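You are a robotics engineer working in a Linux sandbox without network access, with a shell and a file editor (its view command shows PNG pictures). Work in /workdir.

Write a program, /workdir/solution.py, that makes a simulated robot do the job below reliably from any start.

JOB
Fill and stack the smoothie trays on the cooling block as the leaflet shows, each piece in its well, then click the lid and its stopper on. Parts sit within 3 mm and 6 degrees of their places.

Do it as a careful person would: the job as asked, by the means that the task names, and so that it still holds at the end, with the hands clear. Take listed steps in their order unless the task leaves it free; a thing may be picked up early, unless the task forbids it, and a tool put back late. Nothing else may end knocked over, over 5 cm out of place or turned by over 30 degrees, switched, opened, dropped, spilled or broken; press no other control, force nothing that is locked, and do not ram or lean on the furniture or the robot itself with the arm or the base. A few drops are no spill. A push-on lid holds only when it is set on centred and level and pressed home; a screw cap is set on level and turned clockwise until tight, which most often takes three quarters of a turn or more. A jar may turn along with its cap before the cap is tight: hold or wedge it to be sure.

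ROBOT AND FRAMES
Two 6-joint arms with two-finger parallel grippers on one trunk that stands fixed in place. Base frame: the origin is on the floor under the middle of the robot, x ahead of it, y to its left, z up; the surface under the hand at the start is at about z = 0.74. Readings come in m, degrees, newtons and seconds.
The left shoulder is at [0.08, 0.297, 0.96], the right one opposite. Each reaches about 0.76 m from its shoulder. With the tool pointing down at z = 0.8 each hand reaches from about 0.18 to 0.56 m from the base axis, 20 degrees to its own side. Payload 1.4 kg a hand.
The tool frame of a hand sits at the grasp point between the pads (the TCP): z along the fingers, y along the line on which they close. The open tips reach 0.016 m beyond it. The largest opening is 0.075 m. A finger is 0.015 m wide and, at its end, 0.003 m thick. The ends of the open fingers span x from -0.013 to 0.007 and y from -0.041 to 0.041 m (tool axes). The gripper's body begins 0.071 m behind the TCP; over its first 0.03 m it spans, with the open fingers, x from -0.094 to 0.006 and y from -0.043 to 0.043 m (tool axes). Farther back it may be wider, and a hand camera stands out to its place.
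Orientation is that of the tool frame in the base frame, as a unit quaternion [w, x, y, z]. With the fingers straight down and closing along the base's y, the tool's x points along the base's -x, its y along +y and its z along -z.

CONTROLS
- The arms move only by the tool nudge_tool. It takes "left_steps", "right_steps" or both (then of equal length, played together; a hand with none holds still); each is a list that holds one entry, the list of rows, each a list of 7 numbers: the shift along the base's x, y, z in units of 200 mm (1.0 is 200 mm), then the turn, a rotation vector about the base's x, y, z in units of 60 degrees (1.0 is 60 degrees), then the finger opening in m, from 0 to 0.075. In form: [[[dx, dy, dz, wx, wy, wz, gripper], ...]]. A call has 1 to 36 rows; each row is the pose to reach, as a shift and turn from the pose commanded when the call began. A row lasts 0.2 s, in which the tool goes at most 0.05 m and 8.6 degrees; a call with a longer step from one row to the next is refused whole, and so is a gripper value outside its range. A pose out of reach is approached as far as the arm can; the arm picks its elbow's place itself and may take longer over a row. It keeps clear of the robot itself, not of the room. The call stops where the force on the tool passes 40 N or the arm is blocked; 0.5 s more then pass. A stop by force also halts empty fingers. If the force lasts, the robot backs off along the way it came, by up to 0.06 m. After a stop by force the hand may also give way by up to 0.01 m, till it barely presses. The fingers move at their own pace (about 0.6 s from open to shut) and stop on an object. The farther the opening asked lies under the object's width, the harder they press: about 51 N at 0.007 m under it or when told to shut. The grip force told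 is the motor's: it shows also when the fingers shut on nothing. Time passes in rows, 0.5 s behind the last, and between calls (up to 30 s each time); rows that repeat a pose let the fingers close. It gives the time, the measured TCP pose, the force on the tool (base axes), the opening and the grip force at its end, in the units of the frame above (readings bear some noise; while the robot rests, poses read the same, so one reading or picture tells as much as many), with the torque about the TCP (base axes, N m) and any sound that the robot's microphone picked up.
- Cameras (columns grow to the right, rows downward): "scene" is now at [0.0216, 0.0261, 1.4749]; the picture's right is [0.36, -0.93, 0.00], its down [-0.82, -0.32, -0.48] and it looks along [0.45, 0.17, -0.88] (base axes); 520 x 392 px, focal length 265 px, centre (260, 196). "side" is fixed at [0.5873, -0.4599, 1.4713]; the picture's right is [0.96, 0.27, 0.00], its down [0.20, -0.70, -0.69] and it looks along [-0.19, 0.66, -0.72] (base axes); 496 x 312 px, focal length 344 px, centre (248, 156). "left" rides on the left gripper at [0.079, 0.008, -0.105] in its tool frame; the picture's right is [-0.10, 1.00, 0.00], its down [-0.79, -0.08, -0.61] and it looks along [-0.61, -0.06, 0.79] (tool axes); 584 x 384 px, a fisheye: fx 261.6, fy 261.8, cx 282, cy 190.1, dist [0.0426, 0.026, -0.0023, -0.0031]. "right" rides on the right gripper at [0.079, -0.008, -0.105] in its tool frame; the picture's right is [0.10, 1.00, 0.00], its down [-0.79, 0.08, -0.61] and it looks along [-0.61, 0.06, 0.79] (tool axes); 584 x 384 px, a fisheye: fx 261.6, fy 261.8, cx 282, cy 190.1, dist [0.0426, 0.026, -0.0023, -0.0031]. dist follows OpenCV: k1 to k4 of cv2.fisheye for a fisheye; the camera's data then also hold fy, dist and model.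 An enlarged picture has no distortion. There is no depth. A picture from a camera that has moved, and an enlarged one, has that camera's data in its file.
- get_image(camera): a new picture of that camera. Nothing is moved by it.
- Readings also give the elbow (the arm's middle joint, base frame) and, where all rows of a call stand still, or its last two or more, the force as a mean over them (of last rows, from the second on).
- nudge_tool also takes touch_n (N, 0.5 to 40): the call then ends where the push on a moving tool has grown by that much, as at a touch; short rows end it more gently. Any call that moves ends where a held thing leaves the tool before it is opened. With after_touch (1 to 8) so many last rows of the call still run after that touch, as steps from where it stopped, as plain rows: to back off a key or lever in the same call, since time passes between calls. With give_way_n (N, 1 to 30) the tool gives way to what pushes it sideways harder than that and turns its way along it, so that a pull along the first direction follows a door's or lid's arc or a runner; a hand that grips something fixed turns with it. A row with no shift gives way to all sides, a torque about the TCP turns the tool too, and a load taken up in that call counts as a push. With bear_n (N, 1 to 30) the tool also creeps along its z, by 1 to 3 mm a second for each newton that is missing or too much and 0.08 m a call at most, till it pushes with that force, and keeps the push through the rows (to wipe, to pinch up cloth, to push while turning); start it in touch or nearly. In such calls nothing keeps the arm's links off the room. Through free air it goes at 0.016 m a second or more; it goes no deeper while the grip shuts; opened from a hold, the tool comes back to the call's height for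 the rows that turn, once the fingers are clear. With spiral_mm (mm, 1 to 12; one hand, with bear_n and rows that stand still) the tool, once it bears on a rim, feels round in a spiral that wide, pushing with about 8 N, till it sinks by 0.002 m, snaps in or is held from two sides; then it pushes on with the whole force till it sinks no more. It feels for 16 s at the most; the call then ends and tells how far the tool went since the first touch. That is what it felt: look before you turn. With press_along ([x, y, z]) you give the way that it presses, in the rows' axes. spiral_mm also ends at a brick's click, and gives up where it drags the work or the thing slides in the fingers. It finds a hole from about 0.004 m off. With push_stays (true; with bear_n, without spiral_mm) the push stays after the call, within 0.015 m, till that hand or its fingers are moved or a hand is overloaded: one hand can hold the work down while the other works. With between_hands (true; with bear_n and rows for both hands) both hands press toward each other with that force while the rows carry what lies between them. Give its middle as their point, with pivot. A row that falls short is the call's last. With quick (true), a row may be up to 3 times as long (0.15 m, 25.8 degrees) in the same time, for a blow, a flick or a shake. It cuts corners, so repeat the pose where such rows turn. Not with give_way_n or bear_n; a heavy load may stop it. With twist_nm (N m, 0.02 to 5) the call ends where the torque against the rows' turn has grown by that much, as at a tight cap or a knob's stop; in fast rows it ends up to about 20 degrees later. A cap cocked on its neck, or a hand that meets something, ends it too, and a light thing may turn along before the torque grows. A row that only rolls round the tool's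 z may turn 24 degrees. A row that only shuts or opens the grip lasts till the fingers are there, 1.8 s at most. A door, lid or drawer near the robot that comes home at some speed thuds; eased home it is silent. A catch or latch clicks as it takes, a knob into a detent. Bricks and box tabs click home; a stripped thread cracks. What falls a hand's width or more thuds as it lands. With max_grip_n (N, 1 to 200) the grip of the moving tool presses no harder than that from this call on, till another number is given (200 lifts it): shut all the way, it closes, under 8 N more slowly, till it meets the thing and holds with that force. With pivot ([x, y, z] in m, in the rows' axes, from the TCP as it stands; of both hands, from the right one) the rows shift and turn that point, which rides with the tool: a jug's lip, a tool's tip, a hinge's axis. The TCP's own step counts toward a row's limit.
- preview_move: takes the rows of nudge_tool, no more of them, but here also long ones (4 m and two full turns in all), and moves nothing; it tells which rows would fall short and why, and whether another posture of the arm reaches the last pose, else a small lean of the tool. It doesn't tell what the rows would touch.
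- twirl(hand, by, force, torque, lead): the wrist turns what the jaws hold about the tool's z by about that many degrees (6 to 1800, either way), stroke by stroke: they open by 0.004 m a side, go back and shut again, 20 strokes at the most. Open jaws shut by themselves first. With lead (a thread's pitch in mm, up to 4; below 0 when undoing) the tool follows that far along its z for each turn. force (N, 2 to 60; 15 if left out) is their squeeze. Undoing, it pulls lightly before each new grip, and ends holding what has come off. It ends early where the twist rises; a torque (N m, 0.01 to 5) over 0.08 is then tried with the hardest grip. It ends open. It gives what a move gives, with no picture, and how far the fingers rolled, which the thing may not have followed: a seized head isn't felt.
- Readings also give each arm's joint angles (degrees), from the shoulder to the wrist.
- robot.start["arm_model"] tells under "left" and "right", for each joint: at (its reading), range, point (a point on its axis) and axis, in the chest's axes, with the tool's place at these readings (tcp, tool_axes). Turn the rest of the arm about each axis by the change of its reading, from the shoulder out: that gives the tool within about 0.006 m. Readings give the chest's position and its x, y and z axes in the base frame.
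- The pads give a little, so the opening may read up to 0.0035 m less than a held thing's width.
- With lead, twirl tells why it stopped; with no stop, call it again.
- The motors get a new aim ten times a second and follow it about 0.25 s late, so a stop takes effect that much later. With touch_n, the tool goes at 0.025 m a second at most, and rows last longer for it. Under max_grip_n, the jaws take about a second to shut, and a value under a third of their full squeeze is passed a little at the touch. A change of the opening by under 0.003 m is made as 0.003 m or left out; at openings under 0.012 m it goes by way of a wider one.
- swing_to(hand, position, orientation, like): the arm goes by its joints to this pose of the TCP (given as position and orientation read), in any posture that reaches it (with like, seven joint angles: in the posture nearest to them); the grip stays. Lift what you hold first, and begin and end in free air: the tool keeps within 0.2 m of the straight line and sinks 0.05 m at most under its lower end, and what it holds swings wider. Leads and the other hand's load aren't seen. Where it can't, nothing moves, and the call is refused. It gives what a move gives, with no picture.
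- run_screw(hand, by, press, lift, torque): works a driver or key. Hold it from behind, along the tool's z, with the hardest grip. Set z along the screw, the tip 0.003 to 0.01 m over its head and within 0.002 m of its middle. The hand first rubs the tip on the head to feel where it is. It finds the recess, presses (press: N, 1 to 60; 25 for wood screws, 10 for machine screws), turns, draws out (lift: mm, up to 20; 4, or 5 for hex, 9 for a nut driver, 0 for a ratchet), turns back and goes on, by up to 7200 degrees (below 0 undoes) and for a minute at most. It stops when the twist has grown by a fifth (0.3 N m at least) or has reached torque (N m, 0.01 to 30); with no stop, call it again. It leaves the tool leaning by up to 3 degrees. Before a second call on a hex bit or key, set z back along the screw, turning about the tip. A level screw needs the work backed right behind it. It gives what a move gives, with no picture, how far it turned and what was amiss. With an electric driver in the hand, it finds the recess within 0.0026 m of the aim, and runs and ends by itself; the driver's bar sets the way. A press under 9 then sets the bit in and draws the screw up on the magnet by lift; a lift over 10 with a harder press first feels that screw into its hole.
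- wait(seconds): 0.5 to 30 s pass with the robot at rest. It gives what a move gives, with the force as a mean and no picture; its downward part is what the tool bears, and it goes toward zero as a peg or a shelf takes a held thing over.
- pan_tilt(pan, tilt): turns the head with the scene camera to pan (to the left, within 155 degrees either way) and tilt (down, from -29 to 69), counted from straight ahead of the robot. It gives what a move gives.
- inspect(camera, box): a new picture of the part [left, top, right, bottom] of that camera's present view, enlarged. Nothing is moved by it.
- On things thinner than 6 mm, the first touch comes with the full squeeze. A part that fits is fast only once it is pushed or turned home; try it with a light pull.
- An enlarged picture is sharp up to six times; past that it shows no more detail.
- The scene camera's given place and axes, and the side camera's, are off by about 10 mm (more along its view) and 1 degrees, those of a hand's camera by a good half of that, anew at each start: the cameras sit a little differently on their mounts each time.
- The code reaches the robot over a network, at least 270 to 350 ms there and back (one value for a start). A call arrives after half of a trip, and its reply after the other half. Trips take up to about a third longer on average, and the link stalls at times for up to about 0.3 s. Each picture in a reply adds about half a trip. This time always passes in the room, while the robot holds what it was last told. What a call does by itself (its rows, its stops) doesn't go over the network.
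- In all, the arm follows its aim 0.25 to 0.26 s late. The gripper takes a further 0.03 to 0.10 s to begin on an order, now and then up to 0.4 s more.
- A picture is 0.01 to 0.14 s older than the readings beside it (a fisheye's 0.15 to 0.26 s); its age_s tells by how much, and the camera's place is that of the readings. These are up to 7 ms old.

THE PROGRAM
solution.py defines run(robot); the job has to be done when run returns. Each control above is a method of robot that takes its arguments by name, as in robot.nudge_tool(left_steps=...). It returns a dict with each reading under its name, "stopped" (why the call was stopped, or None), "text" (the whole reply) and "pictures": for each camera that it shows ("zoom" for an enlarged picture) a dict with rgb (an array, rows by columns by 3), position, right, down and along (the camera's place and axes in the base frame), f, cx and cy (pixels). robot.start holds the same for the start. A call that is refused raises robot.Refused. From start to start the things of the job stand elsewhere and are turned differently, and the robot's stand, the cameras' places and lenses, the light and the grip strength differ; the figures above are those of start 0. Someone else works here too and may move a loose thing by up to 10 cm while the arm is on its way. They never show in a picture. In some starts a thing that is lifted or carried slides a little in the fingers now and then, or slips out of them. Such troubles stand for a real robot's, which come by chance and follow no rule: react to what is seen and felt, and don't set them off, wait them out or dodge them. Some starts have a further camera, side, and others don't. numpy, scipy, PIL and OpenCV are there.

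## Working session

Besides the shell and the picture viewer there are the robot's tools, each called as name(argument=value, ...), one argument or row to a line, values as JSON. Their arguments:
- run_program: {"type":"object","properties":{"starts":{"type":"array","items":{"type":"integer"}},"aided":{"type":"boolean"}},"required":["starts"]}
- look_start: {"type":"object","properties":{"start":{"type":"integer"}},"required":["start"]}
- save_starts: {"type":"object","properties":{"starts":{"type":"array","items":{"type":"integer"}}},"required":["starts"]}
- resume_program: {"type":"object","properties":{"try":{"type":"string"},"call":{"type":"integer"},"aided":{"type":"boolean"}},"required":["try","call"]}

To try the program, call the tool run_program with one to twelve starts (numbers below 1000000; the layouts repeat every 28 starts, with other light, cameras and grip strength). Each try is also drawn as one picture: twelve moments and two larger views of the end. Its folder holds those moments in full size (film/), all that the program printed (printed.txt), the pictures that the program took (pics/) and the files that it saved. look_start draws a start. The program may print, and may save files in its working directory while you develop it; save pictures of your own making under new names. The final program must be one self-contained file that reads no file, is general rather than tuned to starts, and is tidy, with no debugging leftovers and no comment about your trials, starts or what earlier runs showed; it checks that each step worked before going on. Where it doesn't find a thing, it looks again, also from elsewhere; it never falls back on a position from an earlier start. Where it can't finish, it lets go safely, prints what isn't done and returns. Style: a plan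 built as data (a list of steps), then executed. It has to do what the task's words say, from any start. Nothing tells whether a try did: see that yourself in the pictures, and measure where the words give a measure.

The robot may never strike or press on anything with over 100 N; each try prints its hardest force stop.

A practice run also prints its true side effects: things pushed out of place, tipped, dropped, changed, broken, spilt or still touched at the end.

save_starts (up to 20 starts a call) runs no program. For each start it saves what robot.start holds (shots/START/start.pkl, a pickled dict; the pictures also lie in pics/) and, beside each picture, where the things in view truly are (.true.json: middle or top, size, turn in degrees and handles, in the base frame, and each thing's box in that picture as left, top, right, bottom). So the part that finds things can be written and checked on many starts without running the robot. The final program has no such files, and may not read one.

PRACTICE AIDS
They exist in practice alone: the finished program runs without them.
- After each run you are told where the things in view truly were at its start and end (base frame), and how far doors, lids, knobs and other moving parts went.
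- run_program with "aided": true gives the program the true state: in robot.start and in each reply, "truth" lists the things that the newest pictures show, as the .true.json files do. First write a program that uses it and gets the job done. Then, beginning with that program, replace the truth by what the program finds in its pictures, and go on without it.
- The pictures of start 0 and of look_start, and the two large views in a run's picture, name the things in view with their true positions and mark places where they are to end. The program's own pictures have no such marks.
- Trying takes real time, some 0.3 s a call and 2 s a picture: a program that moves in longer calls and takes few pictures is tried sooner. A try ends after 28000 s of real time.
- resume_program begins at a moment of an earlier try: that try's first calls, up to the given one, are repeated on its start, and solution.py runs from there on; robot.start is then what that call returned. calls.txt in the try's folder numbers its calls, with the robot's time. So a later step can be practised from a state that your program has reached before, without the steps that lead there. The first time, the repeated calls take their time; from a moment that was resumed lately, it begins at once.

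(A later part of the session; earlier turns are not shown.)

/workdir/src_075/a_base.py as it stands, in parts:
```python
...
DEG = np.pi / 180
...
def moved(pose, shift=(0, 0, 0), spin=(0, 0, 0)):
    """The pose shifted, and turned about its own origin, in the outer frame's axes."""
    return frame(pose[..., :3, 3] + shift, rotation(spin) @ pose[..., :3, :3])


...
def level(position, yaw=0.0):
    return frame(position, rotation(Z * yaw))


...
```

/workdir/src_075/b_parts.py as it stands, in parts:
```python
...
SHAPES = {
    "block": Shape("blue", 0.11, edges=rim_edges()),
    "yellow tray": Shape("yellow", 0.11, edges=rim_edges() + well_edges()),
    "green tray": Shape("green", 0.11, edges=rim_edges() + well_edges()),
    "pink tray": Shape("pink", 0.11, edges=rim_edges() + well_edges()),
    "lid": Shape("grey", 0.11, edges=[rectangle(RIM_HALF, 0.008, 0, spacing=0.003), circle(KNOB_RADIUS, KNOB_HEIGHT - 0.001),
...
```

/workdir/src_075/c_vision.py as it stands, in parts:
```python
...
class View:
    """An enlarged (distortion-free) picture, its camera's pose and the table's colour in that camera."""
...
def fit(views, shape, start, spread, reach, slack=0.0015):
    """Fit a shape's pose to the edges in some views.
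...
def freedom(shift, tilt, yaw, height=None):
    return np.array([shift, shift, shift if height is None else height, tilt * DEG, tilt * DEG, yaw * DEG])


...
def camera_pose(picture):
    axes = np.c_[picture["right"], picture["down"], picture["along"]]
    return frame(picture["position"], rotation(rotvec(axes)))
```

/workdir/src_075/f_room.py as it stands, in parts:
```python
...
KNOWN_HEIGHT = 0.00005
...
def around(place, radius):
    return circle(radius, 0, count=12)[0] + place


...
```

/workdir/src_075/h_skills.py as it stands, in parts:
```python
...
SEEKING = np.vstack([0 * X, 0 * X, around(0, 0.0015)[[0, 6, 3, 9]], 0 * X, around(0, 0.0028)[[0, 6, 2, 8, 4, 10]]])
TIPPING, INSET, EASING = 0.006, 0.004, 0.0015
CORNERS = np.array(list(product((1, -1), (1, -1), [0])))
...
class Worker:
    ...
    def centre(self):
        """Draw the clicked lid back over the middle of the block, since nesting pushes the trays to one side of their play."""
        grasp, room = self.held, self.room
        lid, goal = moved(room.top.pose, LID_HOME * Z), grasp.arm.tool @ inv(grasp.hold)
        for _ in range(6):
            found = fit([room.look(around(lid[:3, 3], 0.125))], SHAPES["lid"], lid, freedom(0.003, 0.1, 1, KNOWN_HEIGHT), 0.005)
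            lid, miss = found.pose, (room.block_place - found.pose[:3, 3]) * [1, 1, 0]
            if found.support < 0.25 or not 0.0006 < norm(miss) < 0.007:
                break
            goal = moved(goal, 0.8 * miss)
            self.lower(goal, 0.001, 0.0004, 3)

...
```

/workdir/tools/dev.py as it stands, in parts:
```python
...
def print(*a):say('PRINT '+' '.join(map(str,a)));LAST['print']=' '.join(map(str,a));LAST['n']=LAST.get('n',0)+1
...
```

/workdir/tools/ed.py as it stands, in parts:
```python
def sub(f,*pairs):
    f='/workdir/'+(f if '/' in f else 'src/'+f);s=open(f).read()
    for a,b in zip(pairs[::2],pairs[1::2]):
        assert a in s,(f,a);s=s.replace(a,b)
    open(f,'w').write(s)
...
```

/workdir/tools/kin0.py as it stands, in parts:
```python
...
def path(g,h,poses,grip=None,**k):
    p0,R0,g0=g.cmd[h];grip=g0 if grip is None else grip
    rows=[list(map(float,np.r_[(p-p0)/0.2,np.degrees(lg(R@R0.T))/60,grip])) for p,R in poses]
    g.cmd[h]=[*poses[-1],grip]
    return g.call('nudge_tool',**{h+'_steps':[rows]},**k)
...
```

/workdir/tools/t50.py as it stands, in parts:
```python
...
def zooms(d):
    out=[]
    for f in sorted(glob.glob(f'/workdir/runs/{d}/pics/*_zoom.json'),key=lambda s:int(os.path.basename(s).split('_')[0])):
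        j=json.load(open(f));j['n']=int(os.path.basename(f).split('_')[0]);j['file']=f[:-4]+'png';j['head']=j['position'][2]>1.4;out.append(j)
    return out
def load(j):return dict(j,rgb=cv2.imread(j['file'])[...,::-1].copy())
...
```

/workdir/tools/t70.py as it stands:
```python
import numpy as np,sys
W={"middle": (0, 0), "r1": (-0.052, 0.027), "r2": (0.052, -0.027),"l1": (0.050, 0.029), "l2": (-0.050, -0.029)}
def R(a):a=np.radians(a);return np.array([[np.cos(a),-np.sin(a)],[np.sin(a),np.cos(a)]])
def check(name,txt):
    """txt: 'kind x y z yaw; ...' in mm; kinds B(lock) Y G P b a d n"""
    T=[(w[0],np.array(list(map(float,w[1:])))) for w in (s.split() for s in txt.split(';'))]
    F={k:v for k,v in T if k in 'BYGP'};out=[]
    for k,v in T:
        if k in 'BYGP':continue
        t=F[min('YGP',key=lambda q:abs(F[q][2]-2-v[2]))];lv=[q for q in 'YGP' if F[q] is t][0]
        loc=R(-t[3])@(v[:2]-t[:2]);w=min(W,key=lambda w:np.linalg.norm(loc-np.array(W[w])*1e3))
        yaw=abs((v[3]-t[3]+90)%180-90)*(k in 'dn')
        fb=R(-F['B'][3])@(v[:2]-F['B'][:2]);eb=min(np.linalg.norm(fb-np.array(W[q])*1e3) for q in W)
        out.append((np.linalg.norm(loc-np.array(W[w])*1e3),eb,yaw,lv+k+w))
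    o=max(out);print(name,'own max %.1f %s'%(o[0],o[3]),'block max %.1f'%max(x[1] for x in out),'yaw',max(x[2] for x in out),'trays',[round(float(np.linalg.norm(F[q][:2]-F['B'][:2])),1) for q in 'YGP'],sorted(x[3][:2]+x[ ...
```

View /workdir/v/b.png

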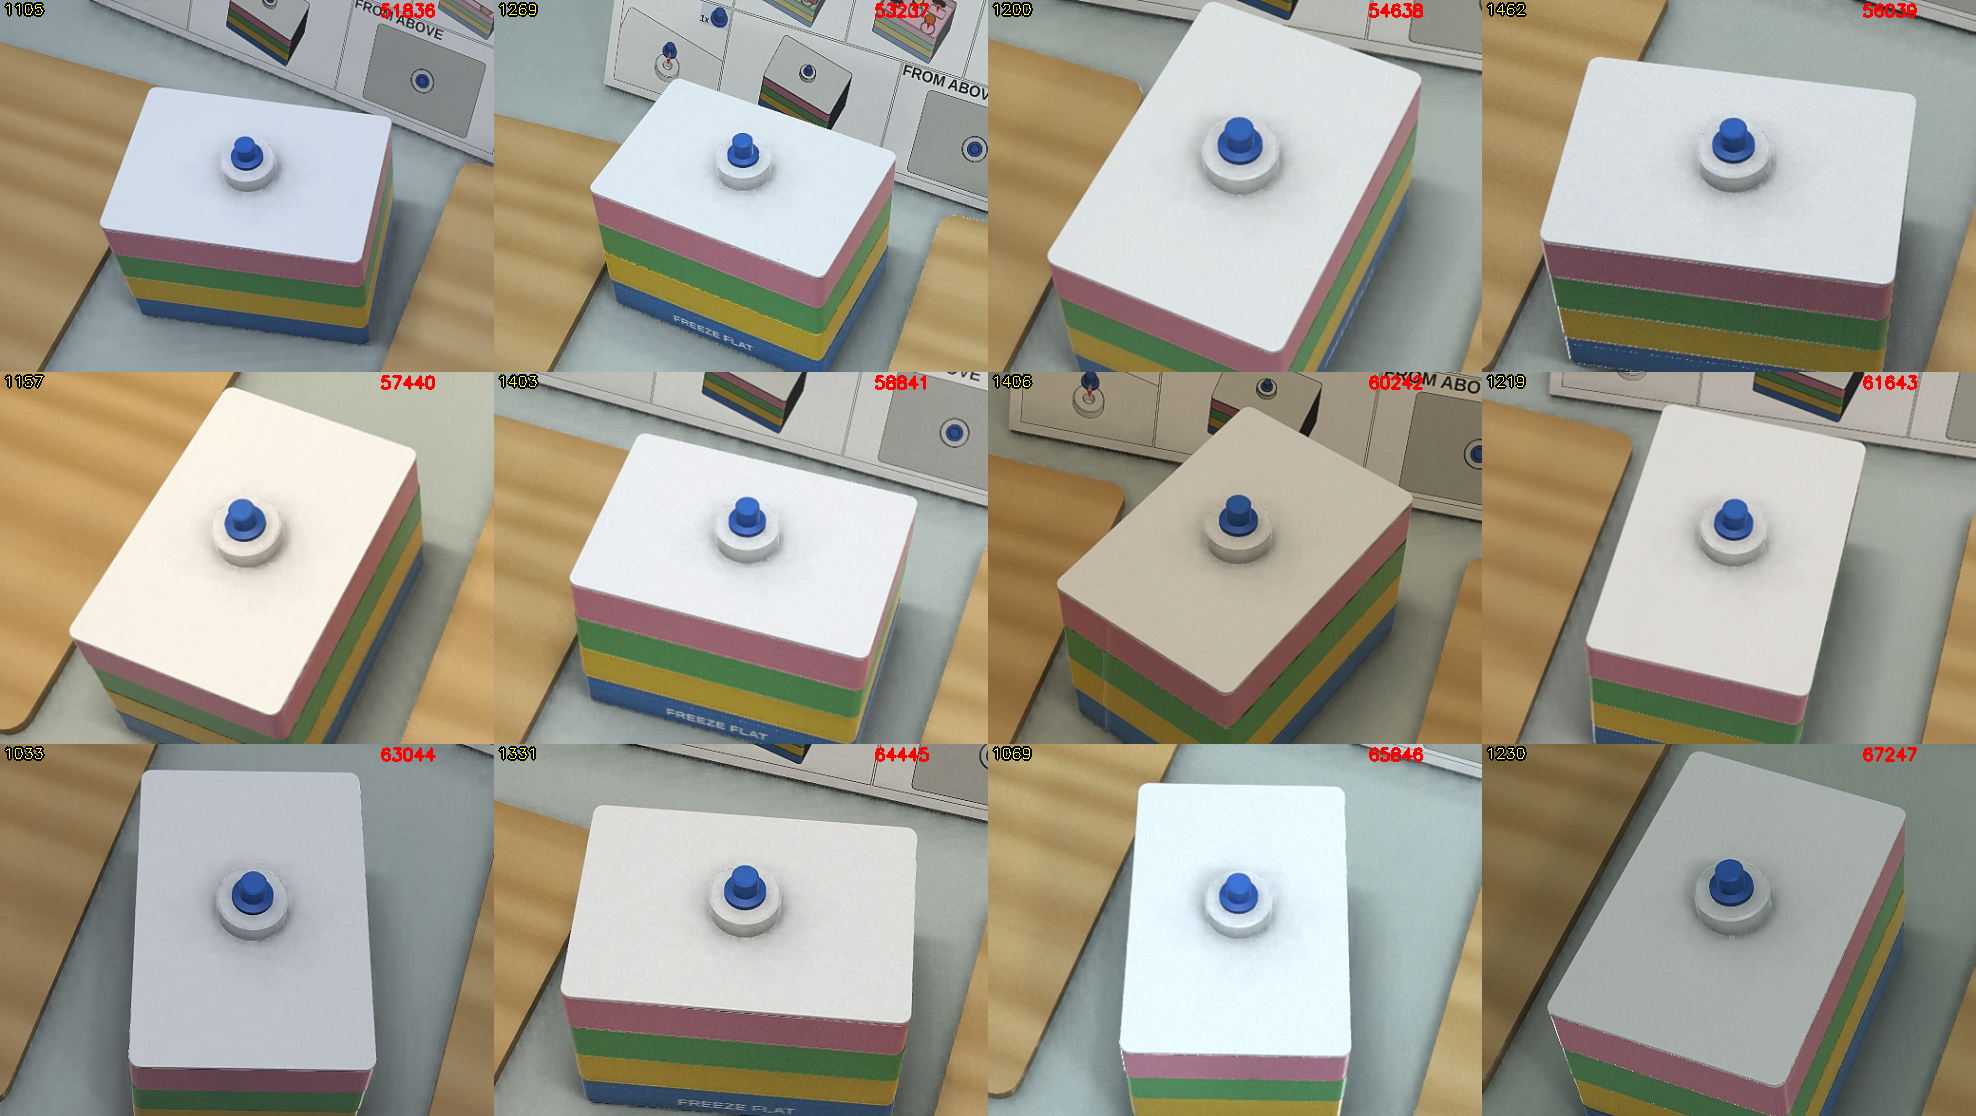

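View /workdir/v/a.png

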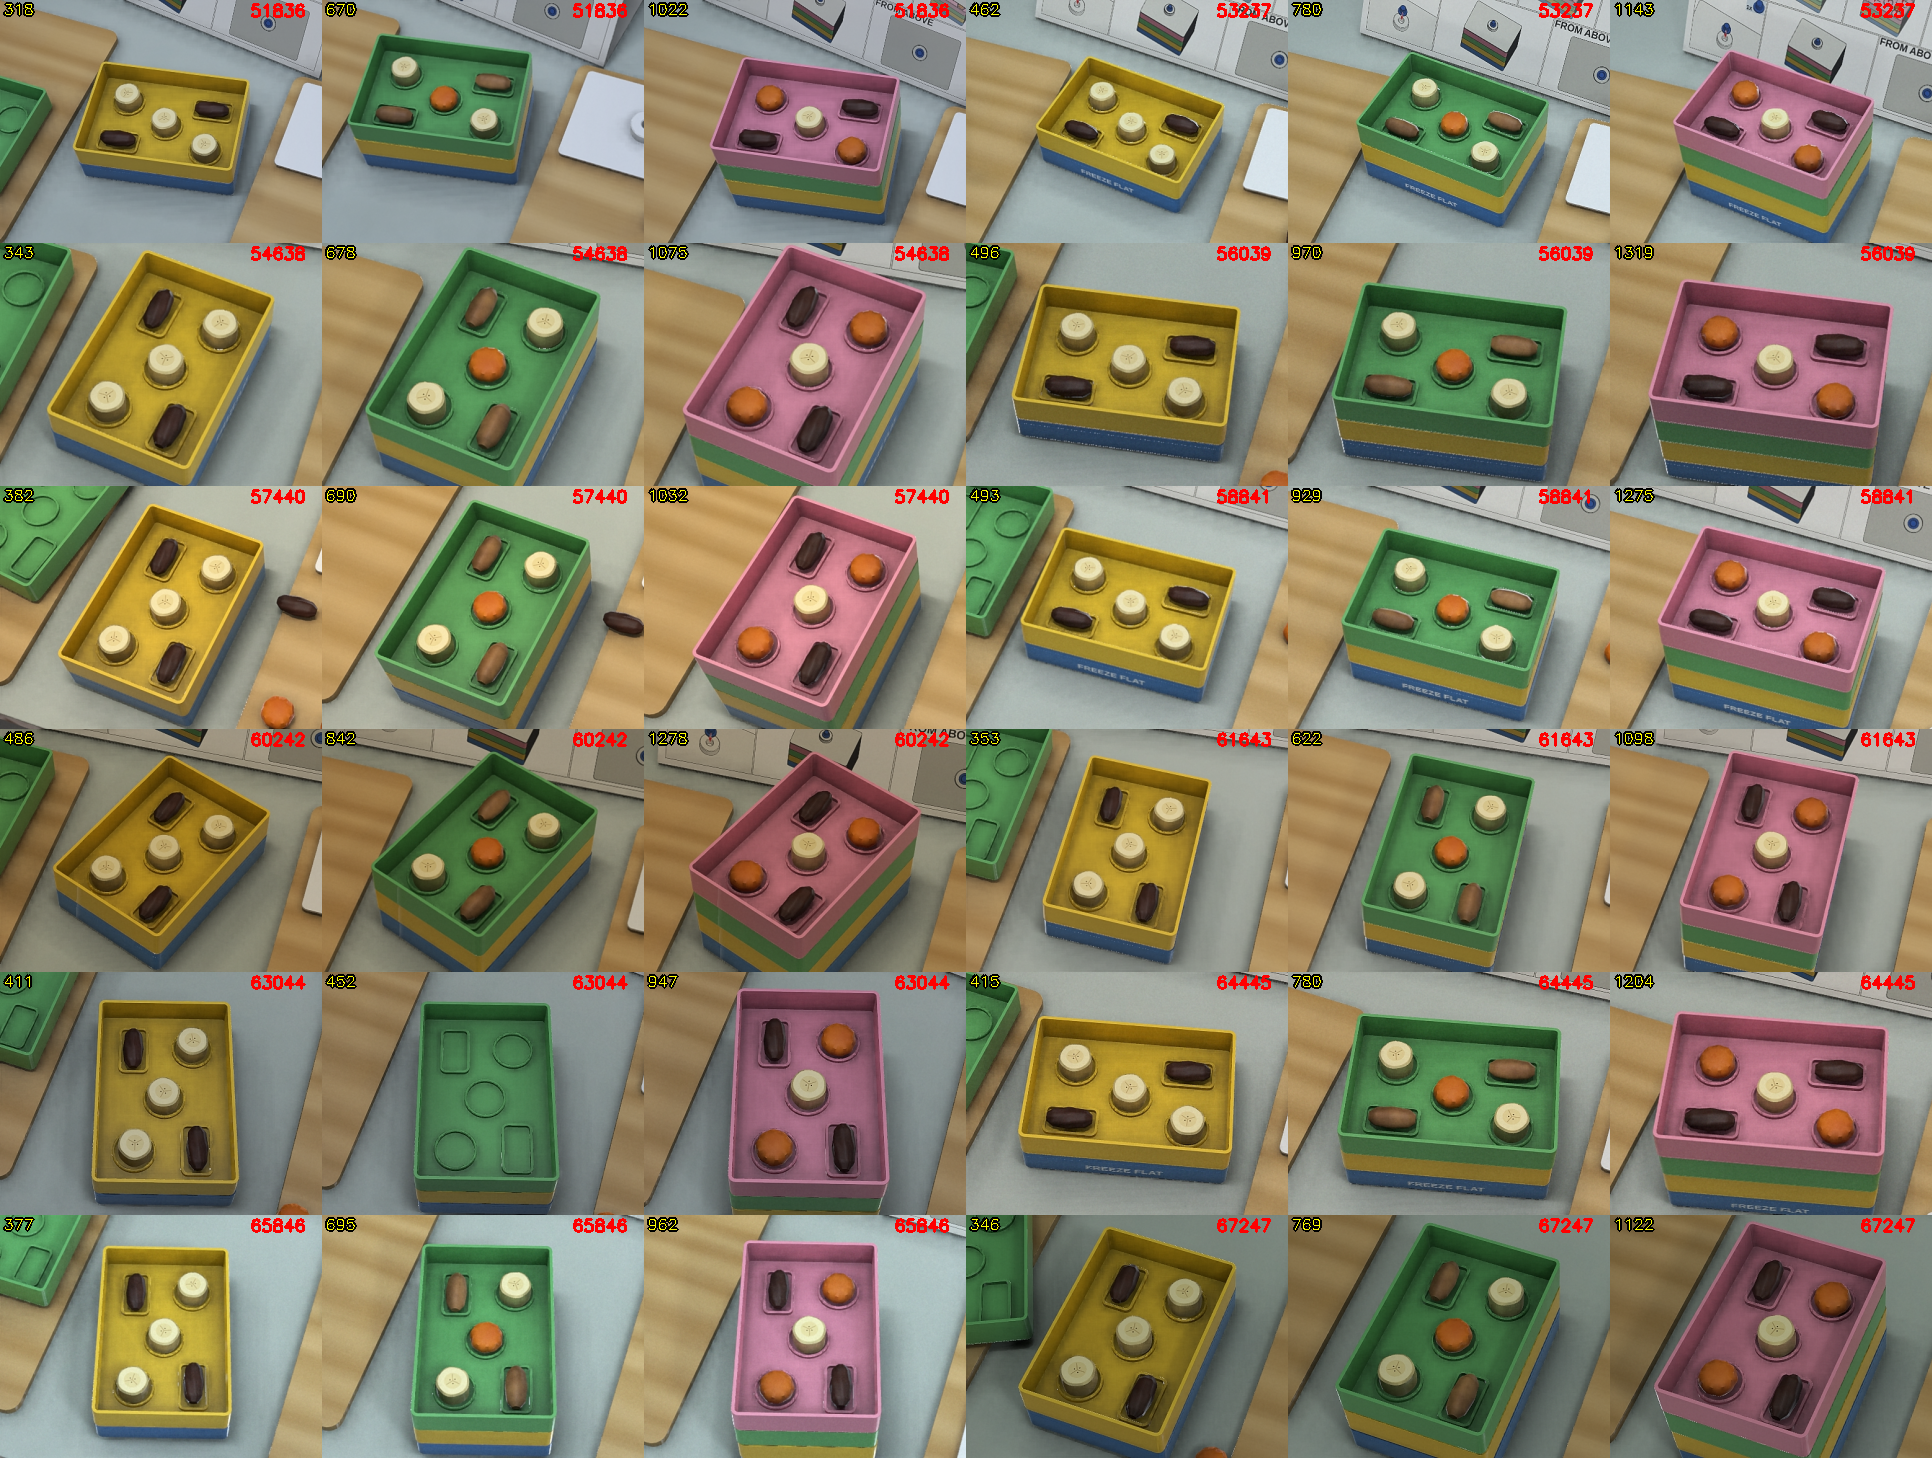

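```bash
cd /workdir
cat > tools/d70.py <<'E'
D={
35024:"B 391 153 755 168;Y 390 154 783 168;b 390 155 844 0;b 345 190 782 0;b 390 154 782 0;d 444 171 780 169;d 334 137 842 -11;G 389 154 814 -12;b 344 191 813 0;a 434 117 842 0;b 435 118 813 0;n 335 137 811 168;n 444 173 811 -10;P 389 154 845 168;a 343 191 842 0;b 437 115 782 0",
36425:"B 463 236 755 -87;Y 462 236 783 -88;b 437 182 813 0;b 486 289 782 0;b 439 184 782 0;d 431 284 842 -86;d 494 187 780 -88;G 462 236 814 92;b 462 236 782 0;a 487 288 842 0;b 462 235 844 0;n 493 187 811 93;n 430 285 811 -88;P 462 235 845 -88;a 438 182 842 0;b 487 289 813 0",
37826:"B 443 186 755 -151;Y 443 187 783 29;b 384 186 813 0;b 501 190 782 0;b 385 185 782 0;d 472 236 842 30;d 414 137 780 30;G 443 188 814 29;b 443 188 782 0;a 502 187 842 0;b 443 187 844 0;n 472 238 811 -152;n 412 139 811 29;P 442 187 845 -151;a 384 185 842 0;b 501 190 813 0",
39227:"B 520 118 755 5;Y 520 118 783 5;b 518 119 844 0;b 573 97 782 0;b 465 141 782 0;d 565 151 842 -173;d 568 152 780 6;G 519 118 814 5;b 519 118 782 0;a 519 118 811 0;b 572 96 813 0;n 566 151 811 5;n 471 84 811 -175;P 519 118 845 -175;a 572 97 842 0;b 464 141 813 0",
40628:"B 481 289 755 6;Y 481 288 783 -174;b 427 309 813 0;b 535 267 782 0;b 481 289 782 0;d 434 256 842 5;d 529 321 780 6;G 481 288 814 6;b 426 309 782 0;a 426 311 842 0;b 482 289 844 0;n 527 322 811 -174;n 435 253 811 7;P 481 289 845 -174;a 480 289 811 0;b 535 267 813 0",
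42029:"B 485 276 755 -94;Y 485 276 783 -94;b 516 326 813 0;b 516 326 782 0;b 453 225 782 0;d 510 225 780 -93;d 460 329 780 86;G 485 276 814 -94;b 484 276 782 0;a 454 226 842 0;b 484 276 844 0;n 510 225 811 -94;n 458 327 811 -95;P 485 276 845 -94;a 516 326 842 0;b 453 227 813 0",
43430:"B 480 178 755 -89;Y 479 179 783 -90;b 506 231 813 0;b 452 127 813 0;b 506 232 782 0;d 507 130 842 91;d 508 129 780 -89;G 478 179 814 -90;b 452 126 782 0;a 452 126 842 0;b 478 178 844 0;n 450 228 811 -89;n 507 129 811 90;P 478 178 845 -90;a 478 179 811 0;b 480 178 782 0",
44831:"B 448 177 755 176;Y 448 177 783 176;b 445 176 844 0;b 497 146 813 0;b 498 147 782 0;d 499 202 842 -4;d 500 203 780 -4;G 447 177 814 -4;b 448 177 782 0;a 497 145 842 0;b 396 207 813 0;n 498 204 811 176;n 395 152 811 176;P 447 176 845 176;a 397 207 842 0;b 397 207 782 0",
46232:"B 511 140 755 -29;Y 511 139 783 -29;b 542 91 813 0;b 543 89 782 0;b 479 189 782 0;d 453 139 842 150;d 453 138 780 -30;G 511 138 814 -30;b 512 139 782 0;a 480 187 842 0;b 478 189 813 0;n 568 140 811 150;n 453 138 811 150;P 511 139 845 150;a 511 139 811 0;b 509 139 844 0",
47633:"B 509 288 755 -179;Y 509 288 783 -179;b 458 314 813 0;b 561 261 813 0;b 456 314 782 0;d 460 258 842 -179;d 559 317 842 -178;G 509 288 814 1;b 508 288 782 0;a 457 314 842 0;b 509 288 844 0;n 559 318 811 -1;n 461 258 811 1;P 509 288 845 1;a 510 288 811 0;b 560 262 782 0",
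49034:"B 339 123 755 -170;Y 338 122 783 -171;b 284 139 813 0;b 340 122 844 0;b 283 139 782 0;d 294 85 780 -170;d 383 158 842 10;G 339 122 814 9;b 338 122 782 0;a 340 123 811 0;b 395 103 813 0;n 295 86 811 -171;n 384 159 811 8;P 339 121 845 -171;a 283 142 842 0;b 394 104 782 0",
50435:"B 532 238 755 -82;Y 532 238 783 97;b 553 292 813 0;b 553 292 782 0;b 512 183 782 0;d 566 191 780 97;d 569 190 842 -85;G 533 237 814 -83;b 533 236 844 0;a 512 181 842 0;b 514 181 813 0;n 567 191 811 97;n 497 282 811 97;P 533 236 845 -83;a 552 291 842 0;b 531 237 782 0",
51836:"B 425 282 755 100;Y 425 282 783 -80;b 442 337 813 0;b 443 338 782 0;b 407 226 782 0;d 386 326 842 -79;d 460 238 780 -80;G 424 282 814 -80;b 425 282 782 0;a 406 225 842 0;b 406 226 813 0;n 386 325 811 -80;n 462 238 811 -81;P 424 281 845 -80;a 441 337 842 0;b 424 281 844 0",
53237:"B 553 241 755 -98;Y 553 241 783 -98;b 519 193 813 0;b 586 289 813 0;b 519 193 782 0;d 576 190 842 82;d 532 295 842 84;G 553 242 814 -98;b 552 241 782 0;a 520 192 842 0;b 552 241 844 0;n 531 295 811 -98;n 576 188 811 82;P 553 241 845 -98;a 588 290 842 0;b 586 289 782 0",
54638:"B 432 195 755 -6;Y 431 194 783 174;b 429 194 844 0;b 477 160 813 0;b 382 227 782 0;d 482 219 842 -6;d 378 172 780 -7;G 430 194 814 -6;b 431 194 782 0;a 478 161 842 0;b 380 227 813 0;n 481 218 811 173;n 378 170 811 174;P 430 194 845 174;a 380 227 842 0;b 479 161 782 0",
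56039:"B 488 183 755 99;Y 487 183 783 -81;b 468 129 813 0;b 469 129 782 0;b 485 183 844 0;d 522 139 842 100;d 524 137 780 -80;G 487 184 814 -81;b 487 184 782 0;a 468 127 842 0;b 506 239 813 0;n 451 229 811 99;n 523 140 811 -83;P 486 184 845 -81;a 505 239 842 0;b 507 239 782 0",
57440:"B 331 264 755 177;Y 331 263 783 177;b 381 233 782 0;b 281 292 813 0;b 280 293 782 0;d 279 237 780 -3;d 382 289 780 177;G 331 263 814 -3;b 330 264 782 0;a 381 233 842 0;b 330 264 844 0;n 383 289 811 176;n 280 238 811 -4;P 331 264 845 176;a 280 294 842 0;b 382 233 813 0",
58841:"B 515 194 755 -88;Y 514 194 783 -88;b 538 247 813 0;b 538 247 782 0;b 490 142 782 0;d 482 244 842 -89;d 484 244 780 -89;G 514 194 814 -88;b 514 194 782 0;a 488 141 842 0;b 513 194 844 0;n 483 243 811 -88;n 543 144 811 -89;P 514 193 845 -88;a 539 246 842 0;b 488 142 813 0",
60242:"B 534 189 755 160;Y 534 189 783 159;b 535 189 844 0;b 572 145 782 0;b 494 233 782 0;d 478 181 842 -21;d 477 179 780 -20;G 533 189 814 -21;b 533 188 782 0;a 494 233 842 0;b 571 145 813 0;n 476 179 811 -21;n 590 199 811 -20;P 534 189 845 159;a 533 188 811 0;b 494 231 813 0",
61643:"B 456 102 755 -178;Y 456 102 783 -178;b 509 76 813 0;b 403 126 813 0;b 403 128 782 0;d 408 73 842 2;d 406 71 780 2;G 455 101 814 2;b 456 102 782 0;a 509 77 842 0;b 455 102 844 0;n 505 133 811 -177;n 407 70 811 -179;P 455 102 845 -178;a 403 128 842 0;b 508 76 782 0",
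63044:"B 347 90 755 18;Y 348 91 783 18;b 291 100 813 0;b 291 100 782 0;b 406 81 782 0;d 388 133 842 18;d 386 134 780 18;G 347 90 814 18;b 347 91 782 0;a 291 101 842 0;b 405 80 813 0;n 386 132 811 18;n 308 48 811 16;P 347 90 845 -162;a 347 90 811 0;b 349 90 844 0",
64445:"B 431 139 755 -78;Y 430 139 783 -78;b 444 196 813 0;b 415 82 813 0;b 445 196 782 0;d 465 95 842 -78;d 390 182 780 -77;G 430 139 814 -78;b 429 140 782 0;a 443 195 842 0;b 428 139 844 0;n 390 180 811 103;n 467 96 811 102;P 429 139 845 102;a 429 140 811 0;b 414 82 782 0",
65846:"B 396 142 755 -162;Y 396 143 783 18;b 395 142 844 0;b 454 133 782 0;b 337 153 782 0;d 356 100 842 18;d 358 100 780 17;G 395 142 814 18;b 395 143 782 0;a 337 153 842 0;b 453 132 813 0;n 356 100 811 18;n 433 185 811 16;P 394 143 845 -162;a 453 133 842 0;b 338 154 813 0",
67247:"B 430 225 755 178;Y 430 225 783 -2;b 480 198 813 0;b 379 255 813 0;b 482 197 782 0;d 482 254 842 -1;d 481 253 780 -2;G 430 226 814 -1;b 431 225 782 0;a 482 196 842 0;b 430 225 844 0;n 481 255 811 179;n 378 198 811 -2;P 430 226 845 179;a 379 255 842 0;b 379 254 782 0"}
from t70 import *
def parse(s):return [(w[0],np.array(list(map(float,w[1:])))) for w in (x.split() for x in D[s].split(';'))]
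E
tools/r <<'E'
from d70 import *
rows=[];tr=[]
for s in D:
    T=parse(s);F={k:v for k,v in T if k in 'BYGP'};tr.append([F[q][:2]-F['B'][:2] for q in 'YGP'])
    for k,v in T:
        if k in 'BYGP':continue
        lv=min('YGP',key=lambda q:abs(F[q][2]-2-v[2]));t=F[lv];loc=R(-t[3])@(v[:2]-t[:2]);w=min(W,key=lambda w:np.linalg.norm(loc-np.array(W[w])*1e3))
        e=loc-np.array(W[w])*1e3;rows.append((lv,k,R(t[3])@e,e))
print('trays mean',np.mean(tr,0).round(2).tolist(),'sd',np.std(tr,0).round(2).tolist())
for lv in 'YGP':
    for k in 'badn':
        E=np.array([r[2] for r in rows if r[:2]==(lv,k)]);L=np.array([r[3] for r in rows if r[:2]==(lv,k)])
        if len(E):print(lv,k,len(E),'base mean',E.mean(0).round(2),'sd',E.std(0).round(2),'rms in tray axes',np.sqrt((L**2).mean(0)).round(2))
E
tools/r <<'E'
from t50 import *
from d70 import *
for s in D:
    d=os.path.basename(glob.glob(f'/workdir/runs/07[56]_start{s}')[0]);F=dict((k,v) for k,v in parse(s) if k in 'BP');Zs=[j for j in zooms(d) if j['head']]
    def V(j):return View(load(j),camera_pose(j),np.array([-.055,.04]))
    v=V(Zs[-1]);g=level((*F['P'][:2]/1e3,.866),F['P'][3]*DEG)
    f=max((fit([v],SHAPES['lid'],moved(g,sh),freedom(.02,2,3,.01),.02) for sh in (0*X,*around(0,.02)[::2])),key=support_of);f=fit([v],SHAPES['lid'],f.pose,freedom(.003,.5,1,.0002),.004)
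    out=[]
    for j in Zs[-34:-1]:
        if not .85<j['f']/Zs[-1]['f']<1.02:continue
        q=fit([V(j)],SHAPES['lid'],f.pose,freedom(.003,.05,1,KNOWN_HEIGHT),.005)
        if q.support>.33:
            e=(q.pose-f.pose)[:2,3]*1e3+F['P'][:2]-F['B'][:2];out.append(f"{j['n']}:{e[0]:+.1f},{e[1]:+.1f}")
    print(s,round(f.support,2),' '.join(out[-9:]),'| end',Zs[-1]['n'],F['P'][:2]-F['B'][:2])
E
```

```text
trays mean [[-0.29, 0.0], [-0.62, -0.04], [-0.75, -0.21]] sd [[0.54, 0.65], [0.75, 0.89], [0.88, 0.87]]
Y b 72 base mean [-0.18  0.04] sd [0.79 0.71] rms in tray axes [0.72 0.8 ]
Y d 24 base mean [-0.06  0.04] sd [0.83 0.73] rms in tray axes [0.69 0.87]
G b 48 base mean [-0.08 -0.04] sd [0.89 0.89] rms in tray axes [0.9  0.88]
G a 9 base mean [0.   0.33] sd [0.67 0.67] rms in tray axes [0.74 0.68]
G n 48 base mean [-0.19  0.08] sd [0.86 0.8 ] rms in tray axes [0.78 0.9 ]
P b 24 base mean [-0.17  0.04] sd [1.03 0.54] rms in tray axes [0.92 0.73]
P a 39 base mean [0.05 0.  ] sd [0.86 0.88] rms in tray axes [0.78 0.95]
P d 24 base mean [0.13 0.51] sd [1.12 0.93] rms in tray axes [1.17 1.01]
35024 0.8 1352:-1.1,+0.8 1356:-1.1,+0.7 1361:-1.0,+0.5 1369:-0.4,+1.3 1373:-0.4,+1.3 1406:-0.4,+1.3 1435:-0.4,+1.3 1469:-0.4,+1.3 1507:-2.0,+1.0 | end 1511 [-2.  1.]
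36425 0.82 987:-1.6,+0.8 991:-1.2,+0.8 995:-1.0,-0.2 999:-1.0,-0.5 1003:-0.7,-0.9 1007:-0.6,-1.2 1015:-0.3,-0.9 1021:-0.3,-0.9 1048:-0.3,-0.9 | end 1087 [-1. -1.]
37826 0.82 1273:+0.3,+2.9 1277:-0.2,+2.2 1281:-0.0,+1.0 1285:-0.1,+0.5 1290:-0.3,+0.5 1294:-0.3,+0.5 1320:-0.3,+0.5 | end 1362 [-1.  1.]
39227 0.8 1294:-1.4,-1.2 1298:-1.0,-0.8 1302:-0.6,+0.1 1307:-0.9,-0.1 1310:-0.9,-0.0 1312:-0.9,-0.1 1336:-0.9,-0.0 1338:-0.9,-0.1 1380:-1.1,+0.1 | end 1382 [-1.  0.]
40628 0.67 1136:-1.6,-2.1 1140:-0.7,-0.8 1144:-0.7,-0.4 1148:-0.3,+0.0 1153:-0.4,-0.2 1159:-0.4,-0.1 1187:-0.4,-0.1 | end 1234 [0. 0.]
42029 0.76 1013:-1.2,+1.9 1017:-0.5,+1.3 1021:+0.1,+0.5 1026:-0.0,+0.4 1030:+0.1,-0.1 1034:+0.5,-0.1 1039:+0.7,-0.1 1043:+0.7,-0.1 1071:+0.7,-0.1 | end 1107 [0. 0.]
43430 0.84 1280:-1.4,+0.7 1284:-1.4,+0.4 1288:-1.4,+0.2 1293:-1.5,+0.0 1297:-1.1,+0.0 1305:-0.7,+0.0 1309:-0.7,-0.1 1339:-0.7,-0.1 1376:-2.1,-0.1 | end 1380 [-2.  0.]
44831 0.56 1177:-1.2,-1.0 1181:+0.1,+0.3 1185:+0.2,-0.3 1191:+0.1,-0.6 1195:+0.1,-0.6 1224:+0.1,-0.6 1259:-1.0,-0.9 | end 1263 [-1. -1.]
46232 0.71 1313:+0.9,-3.2 1317:+0.6,-0.6 1322:-0.2,-0.7 1326:-0.1,-0.7 1353:-0.1,-0.7 | end 1390 [ 0. -1.]
47633 0.73 1409:-0.9,-1.7 1413:-0.5,-1.4 1418:-0.4,-1.0 1422:-0.1,-0.6 1426:+0.1,-0.2 1434:+0.9,+0.1 1438:+1.0,+0.1 1464:+1.0,+0.1 1498:-0.0,-0.1 | end 1502 [0. 0.]
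49034 0.83 1104:-1.7,-2.9 1108:-0.8,-2.7 1112:-1.0,-2.5 1116:-1.1,-2.2 1121:-1.8,-1.0 1125:-1.6,-0.8 1133:+0.4,-0.9 1137:+0.4,-1.0 | end 1178 [ 0. -2.]
50435 0.31  | end 1257 [ 1. -2.]
51836 0.57 1050:-1.4,-1.7 1054:-0.6,-0.6 1058:-0.6,-0.8 1062:+0.1,-0.7 1067:+0.2,-0.7 1069:+0.1,-0.7 1070:+0.1,-0.7 1102:-1.0,-1.1 1104:-1.0,-1.0 | end 1105 [-1. -1.]
53237 0.69 1187:-0.1,+0.0 1191:+0.3,-0.4 1195:+0.6,-0.5 1204:+1.0,-0.3 1206:+0.9,-0.3 1208:+0.9,-0.4 1232:+0.9,-0.3 1234:+0.9,-0.4 1267:+0.0,+0.0 | end 1269 [0. 0.]
54638 0.83 1108:-2.3,-2.0 1112:-1.5,-0.6 1116:-1.3,-1.3 1120:-0.6,-0.8 1125:-0.9,-0.9 1130:-0.8,-0.8 1158:-0.8,-0.8 1195:-2.0,-0.9 | end 1200 [-2. -1.]
56039 0.82 1358:-2.2,+0.7 1362:-2.3,+0.4 1366:-2.1,+0.2 1370:-2.0,+0.1 1374:-1.8,+0.1 1382:-1.5,-0.0 1387:-1.5,+0.0 1421:-1.5,+0.0 1457:-2.0,+1.0 | end 1462 [-2.  1.]
57440 0.74 1067:+1.6,-1.6 1071:+1.9,-1.0 1075:+2.0,+0.1 1079:+1.8,+0.4 1083:+1.3,+0.4 1087:+1.2,+0.4 1092:+0.9,+0.3 1096:+1.0,+0.2 1124:+1.0,+0.2 | end 1157 [0. 0.]
58841 0.83 1306:-1.9,+0.5 1310:-1.2,+0.2 1314:-0.4,-0.1 1318:-0.3,-0.7 1322:-0.0,-0.7 1327:+0.1,-0.7 1332:+0.0,-0.7 1361:+0.0,-0.7 1398:-1.0,-1.1 | end 1403 [-1. -1.]
60242 0.41 1328:-0.1,-0.3 1333:+0.0,-0.2 1337:-0.0,-0.2 1363:-0.0,-0.2 | end 1406 [0. 0.]
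61643 0.82 1128:-0.4,-1.7 1132:-0.1,-0.8 1136:+0.2,-0.2 1142:-0.1,-0.3 1145:-0.1,-0.3 1170:-0.1,-0.3 | end 1219 [-1.  0.]
63044 0.73 979:+0.8,+0.5 983:+0.5,+0.7 988:+0.6,+0.7 991:+0.6,+0.7 | end 1033 [0. 0.]
64445 0.82 1237:-2.3,-1.7 1241:-2.1,-1.7 1245:-1.5,-1.0 1249:-1.0,-0.7 1255:-0.9,-0.7 1260:-1.0,-0.7 1287:-0.9,-0.7 1326:-2.0,-0.0 | end 1331 [-2.  0.]
65846 0.66 995:-1.4,-0.7 999:-0.4,+0.8 1004:-0.7,+0.7 1008:-0.7,+0.7 1034:-0.7,+0.7 1035:-0.6,+0.7 1065:-2.0,+1.0 | end 1069 [-2.  1.]
67247 0.82 1150:+1.0,+0.4 1154:+0.3,+0.5 1159:+1.2,+0.6 1163:+1.3,+0.5 1191:+1.3,+0.5 1226:-0.0,+1.0 | end 1230 [0. 1.]
```

```bash
cd /workdir; tools/r <<'E'
from ed import *
sub('h_skills.py','TIPPING, INSET, EASING = 0.006, 0.004, 0.0015','TIPPING, INSET, EASING, STOPPER_DRAG = 0.006, 0.004, 0.0015, 0.0008',
'''since nesting pushes the trays to one side of their play."""
        grasp, room = self.held, self.room
''','''since nesting pushes the trays to one side of their play.

        It is left a little beyond the middle, as the arm's arc draws it nearer again when the stopper goes in.
        """
        grasp, room = self.held, self.room
''','(room.block_place - found.pose[:3, 3])','(room.block_place + STOPPER_DRAG * X - found.pose[:3, 3])')
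E
tools/r tools/lint.py; tools/r tools/build.py; diff solution.py solution_075.py; cp solution.py solution_077.py; cp -r src src_077
```

```text
undefined top self
unused {'SIDE'}
1627c1627
< TIPPING, INSET, EASING, STOPPER_DRAG = 0.006, 0.004, 0.0015, 0.0008
---
> TIPPING, INSET, EASING = 0.006, 0.004, 0.0015
1995,1998c1995
<         """Draw the clicked lid back over the middle of the block, since nesting pushes the trays to one side of their play.
< 
<         It is left a little beyond the middle, as the arm's arc draws it nearer again when the stopper goes in.
<         """
---
>         """Draw the clicked lid back over the middle of the block, since nesting pushes the trays to one side of their play."""
2003c2000
<             lid, miss = found.pose, (room.block_place + STOPPER_DRAG * X - found.pose[:3, 3]) * [1, 1, 0]
---
>             lid, miss = found.pose, (room.block_place - found.pose[:3, 3]) * [1, 1, 0]
```

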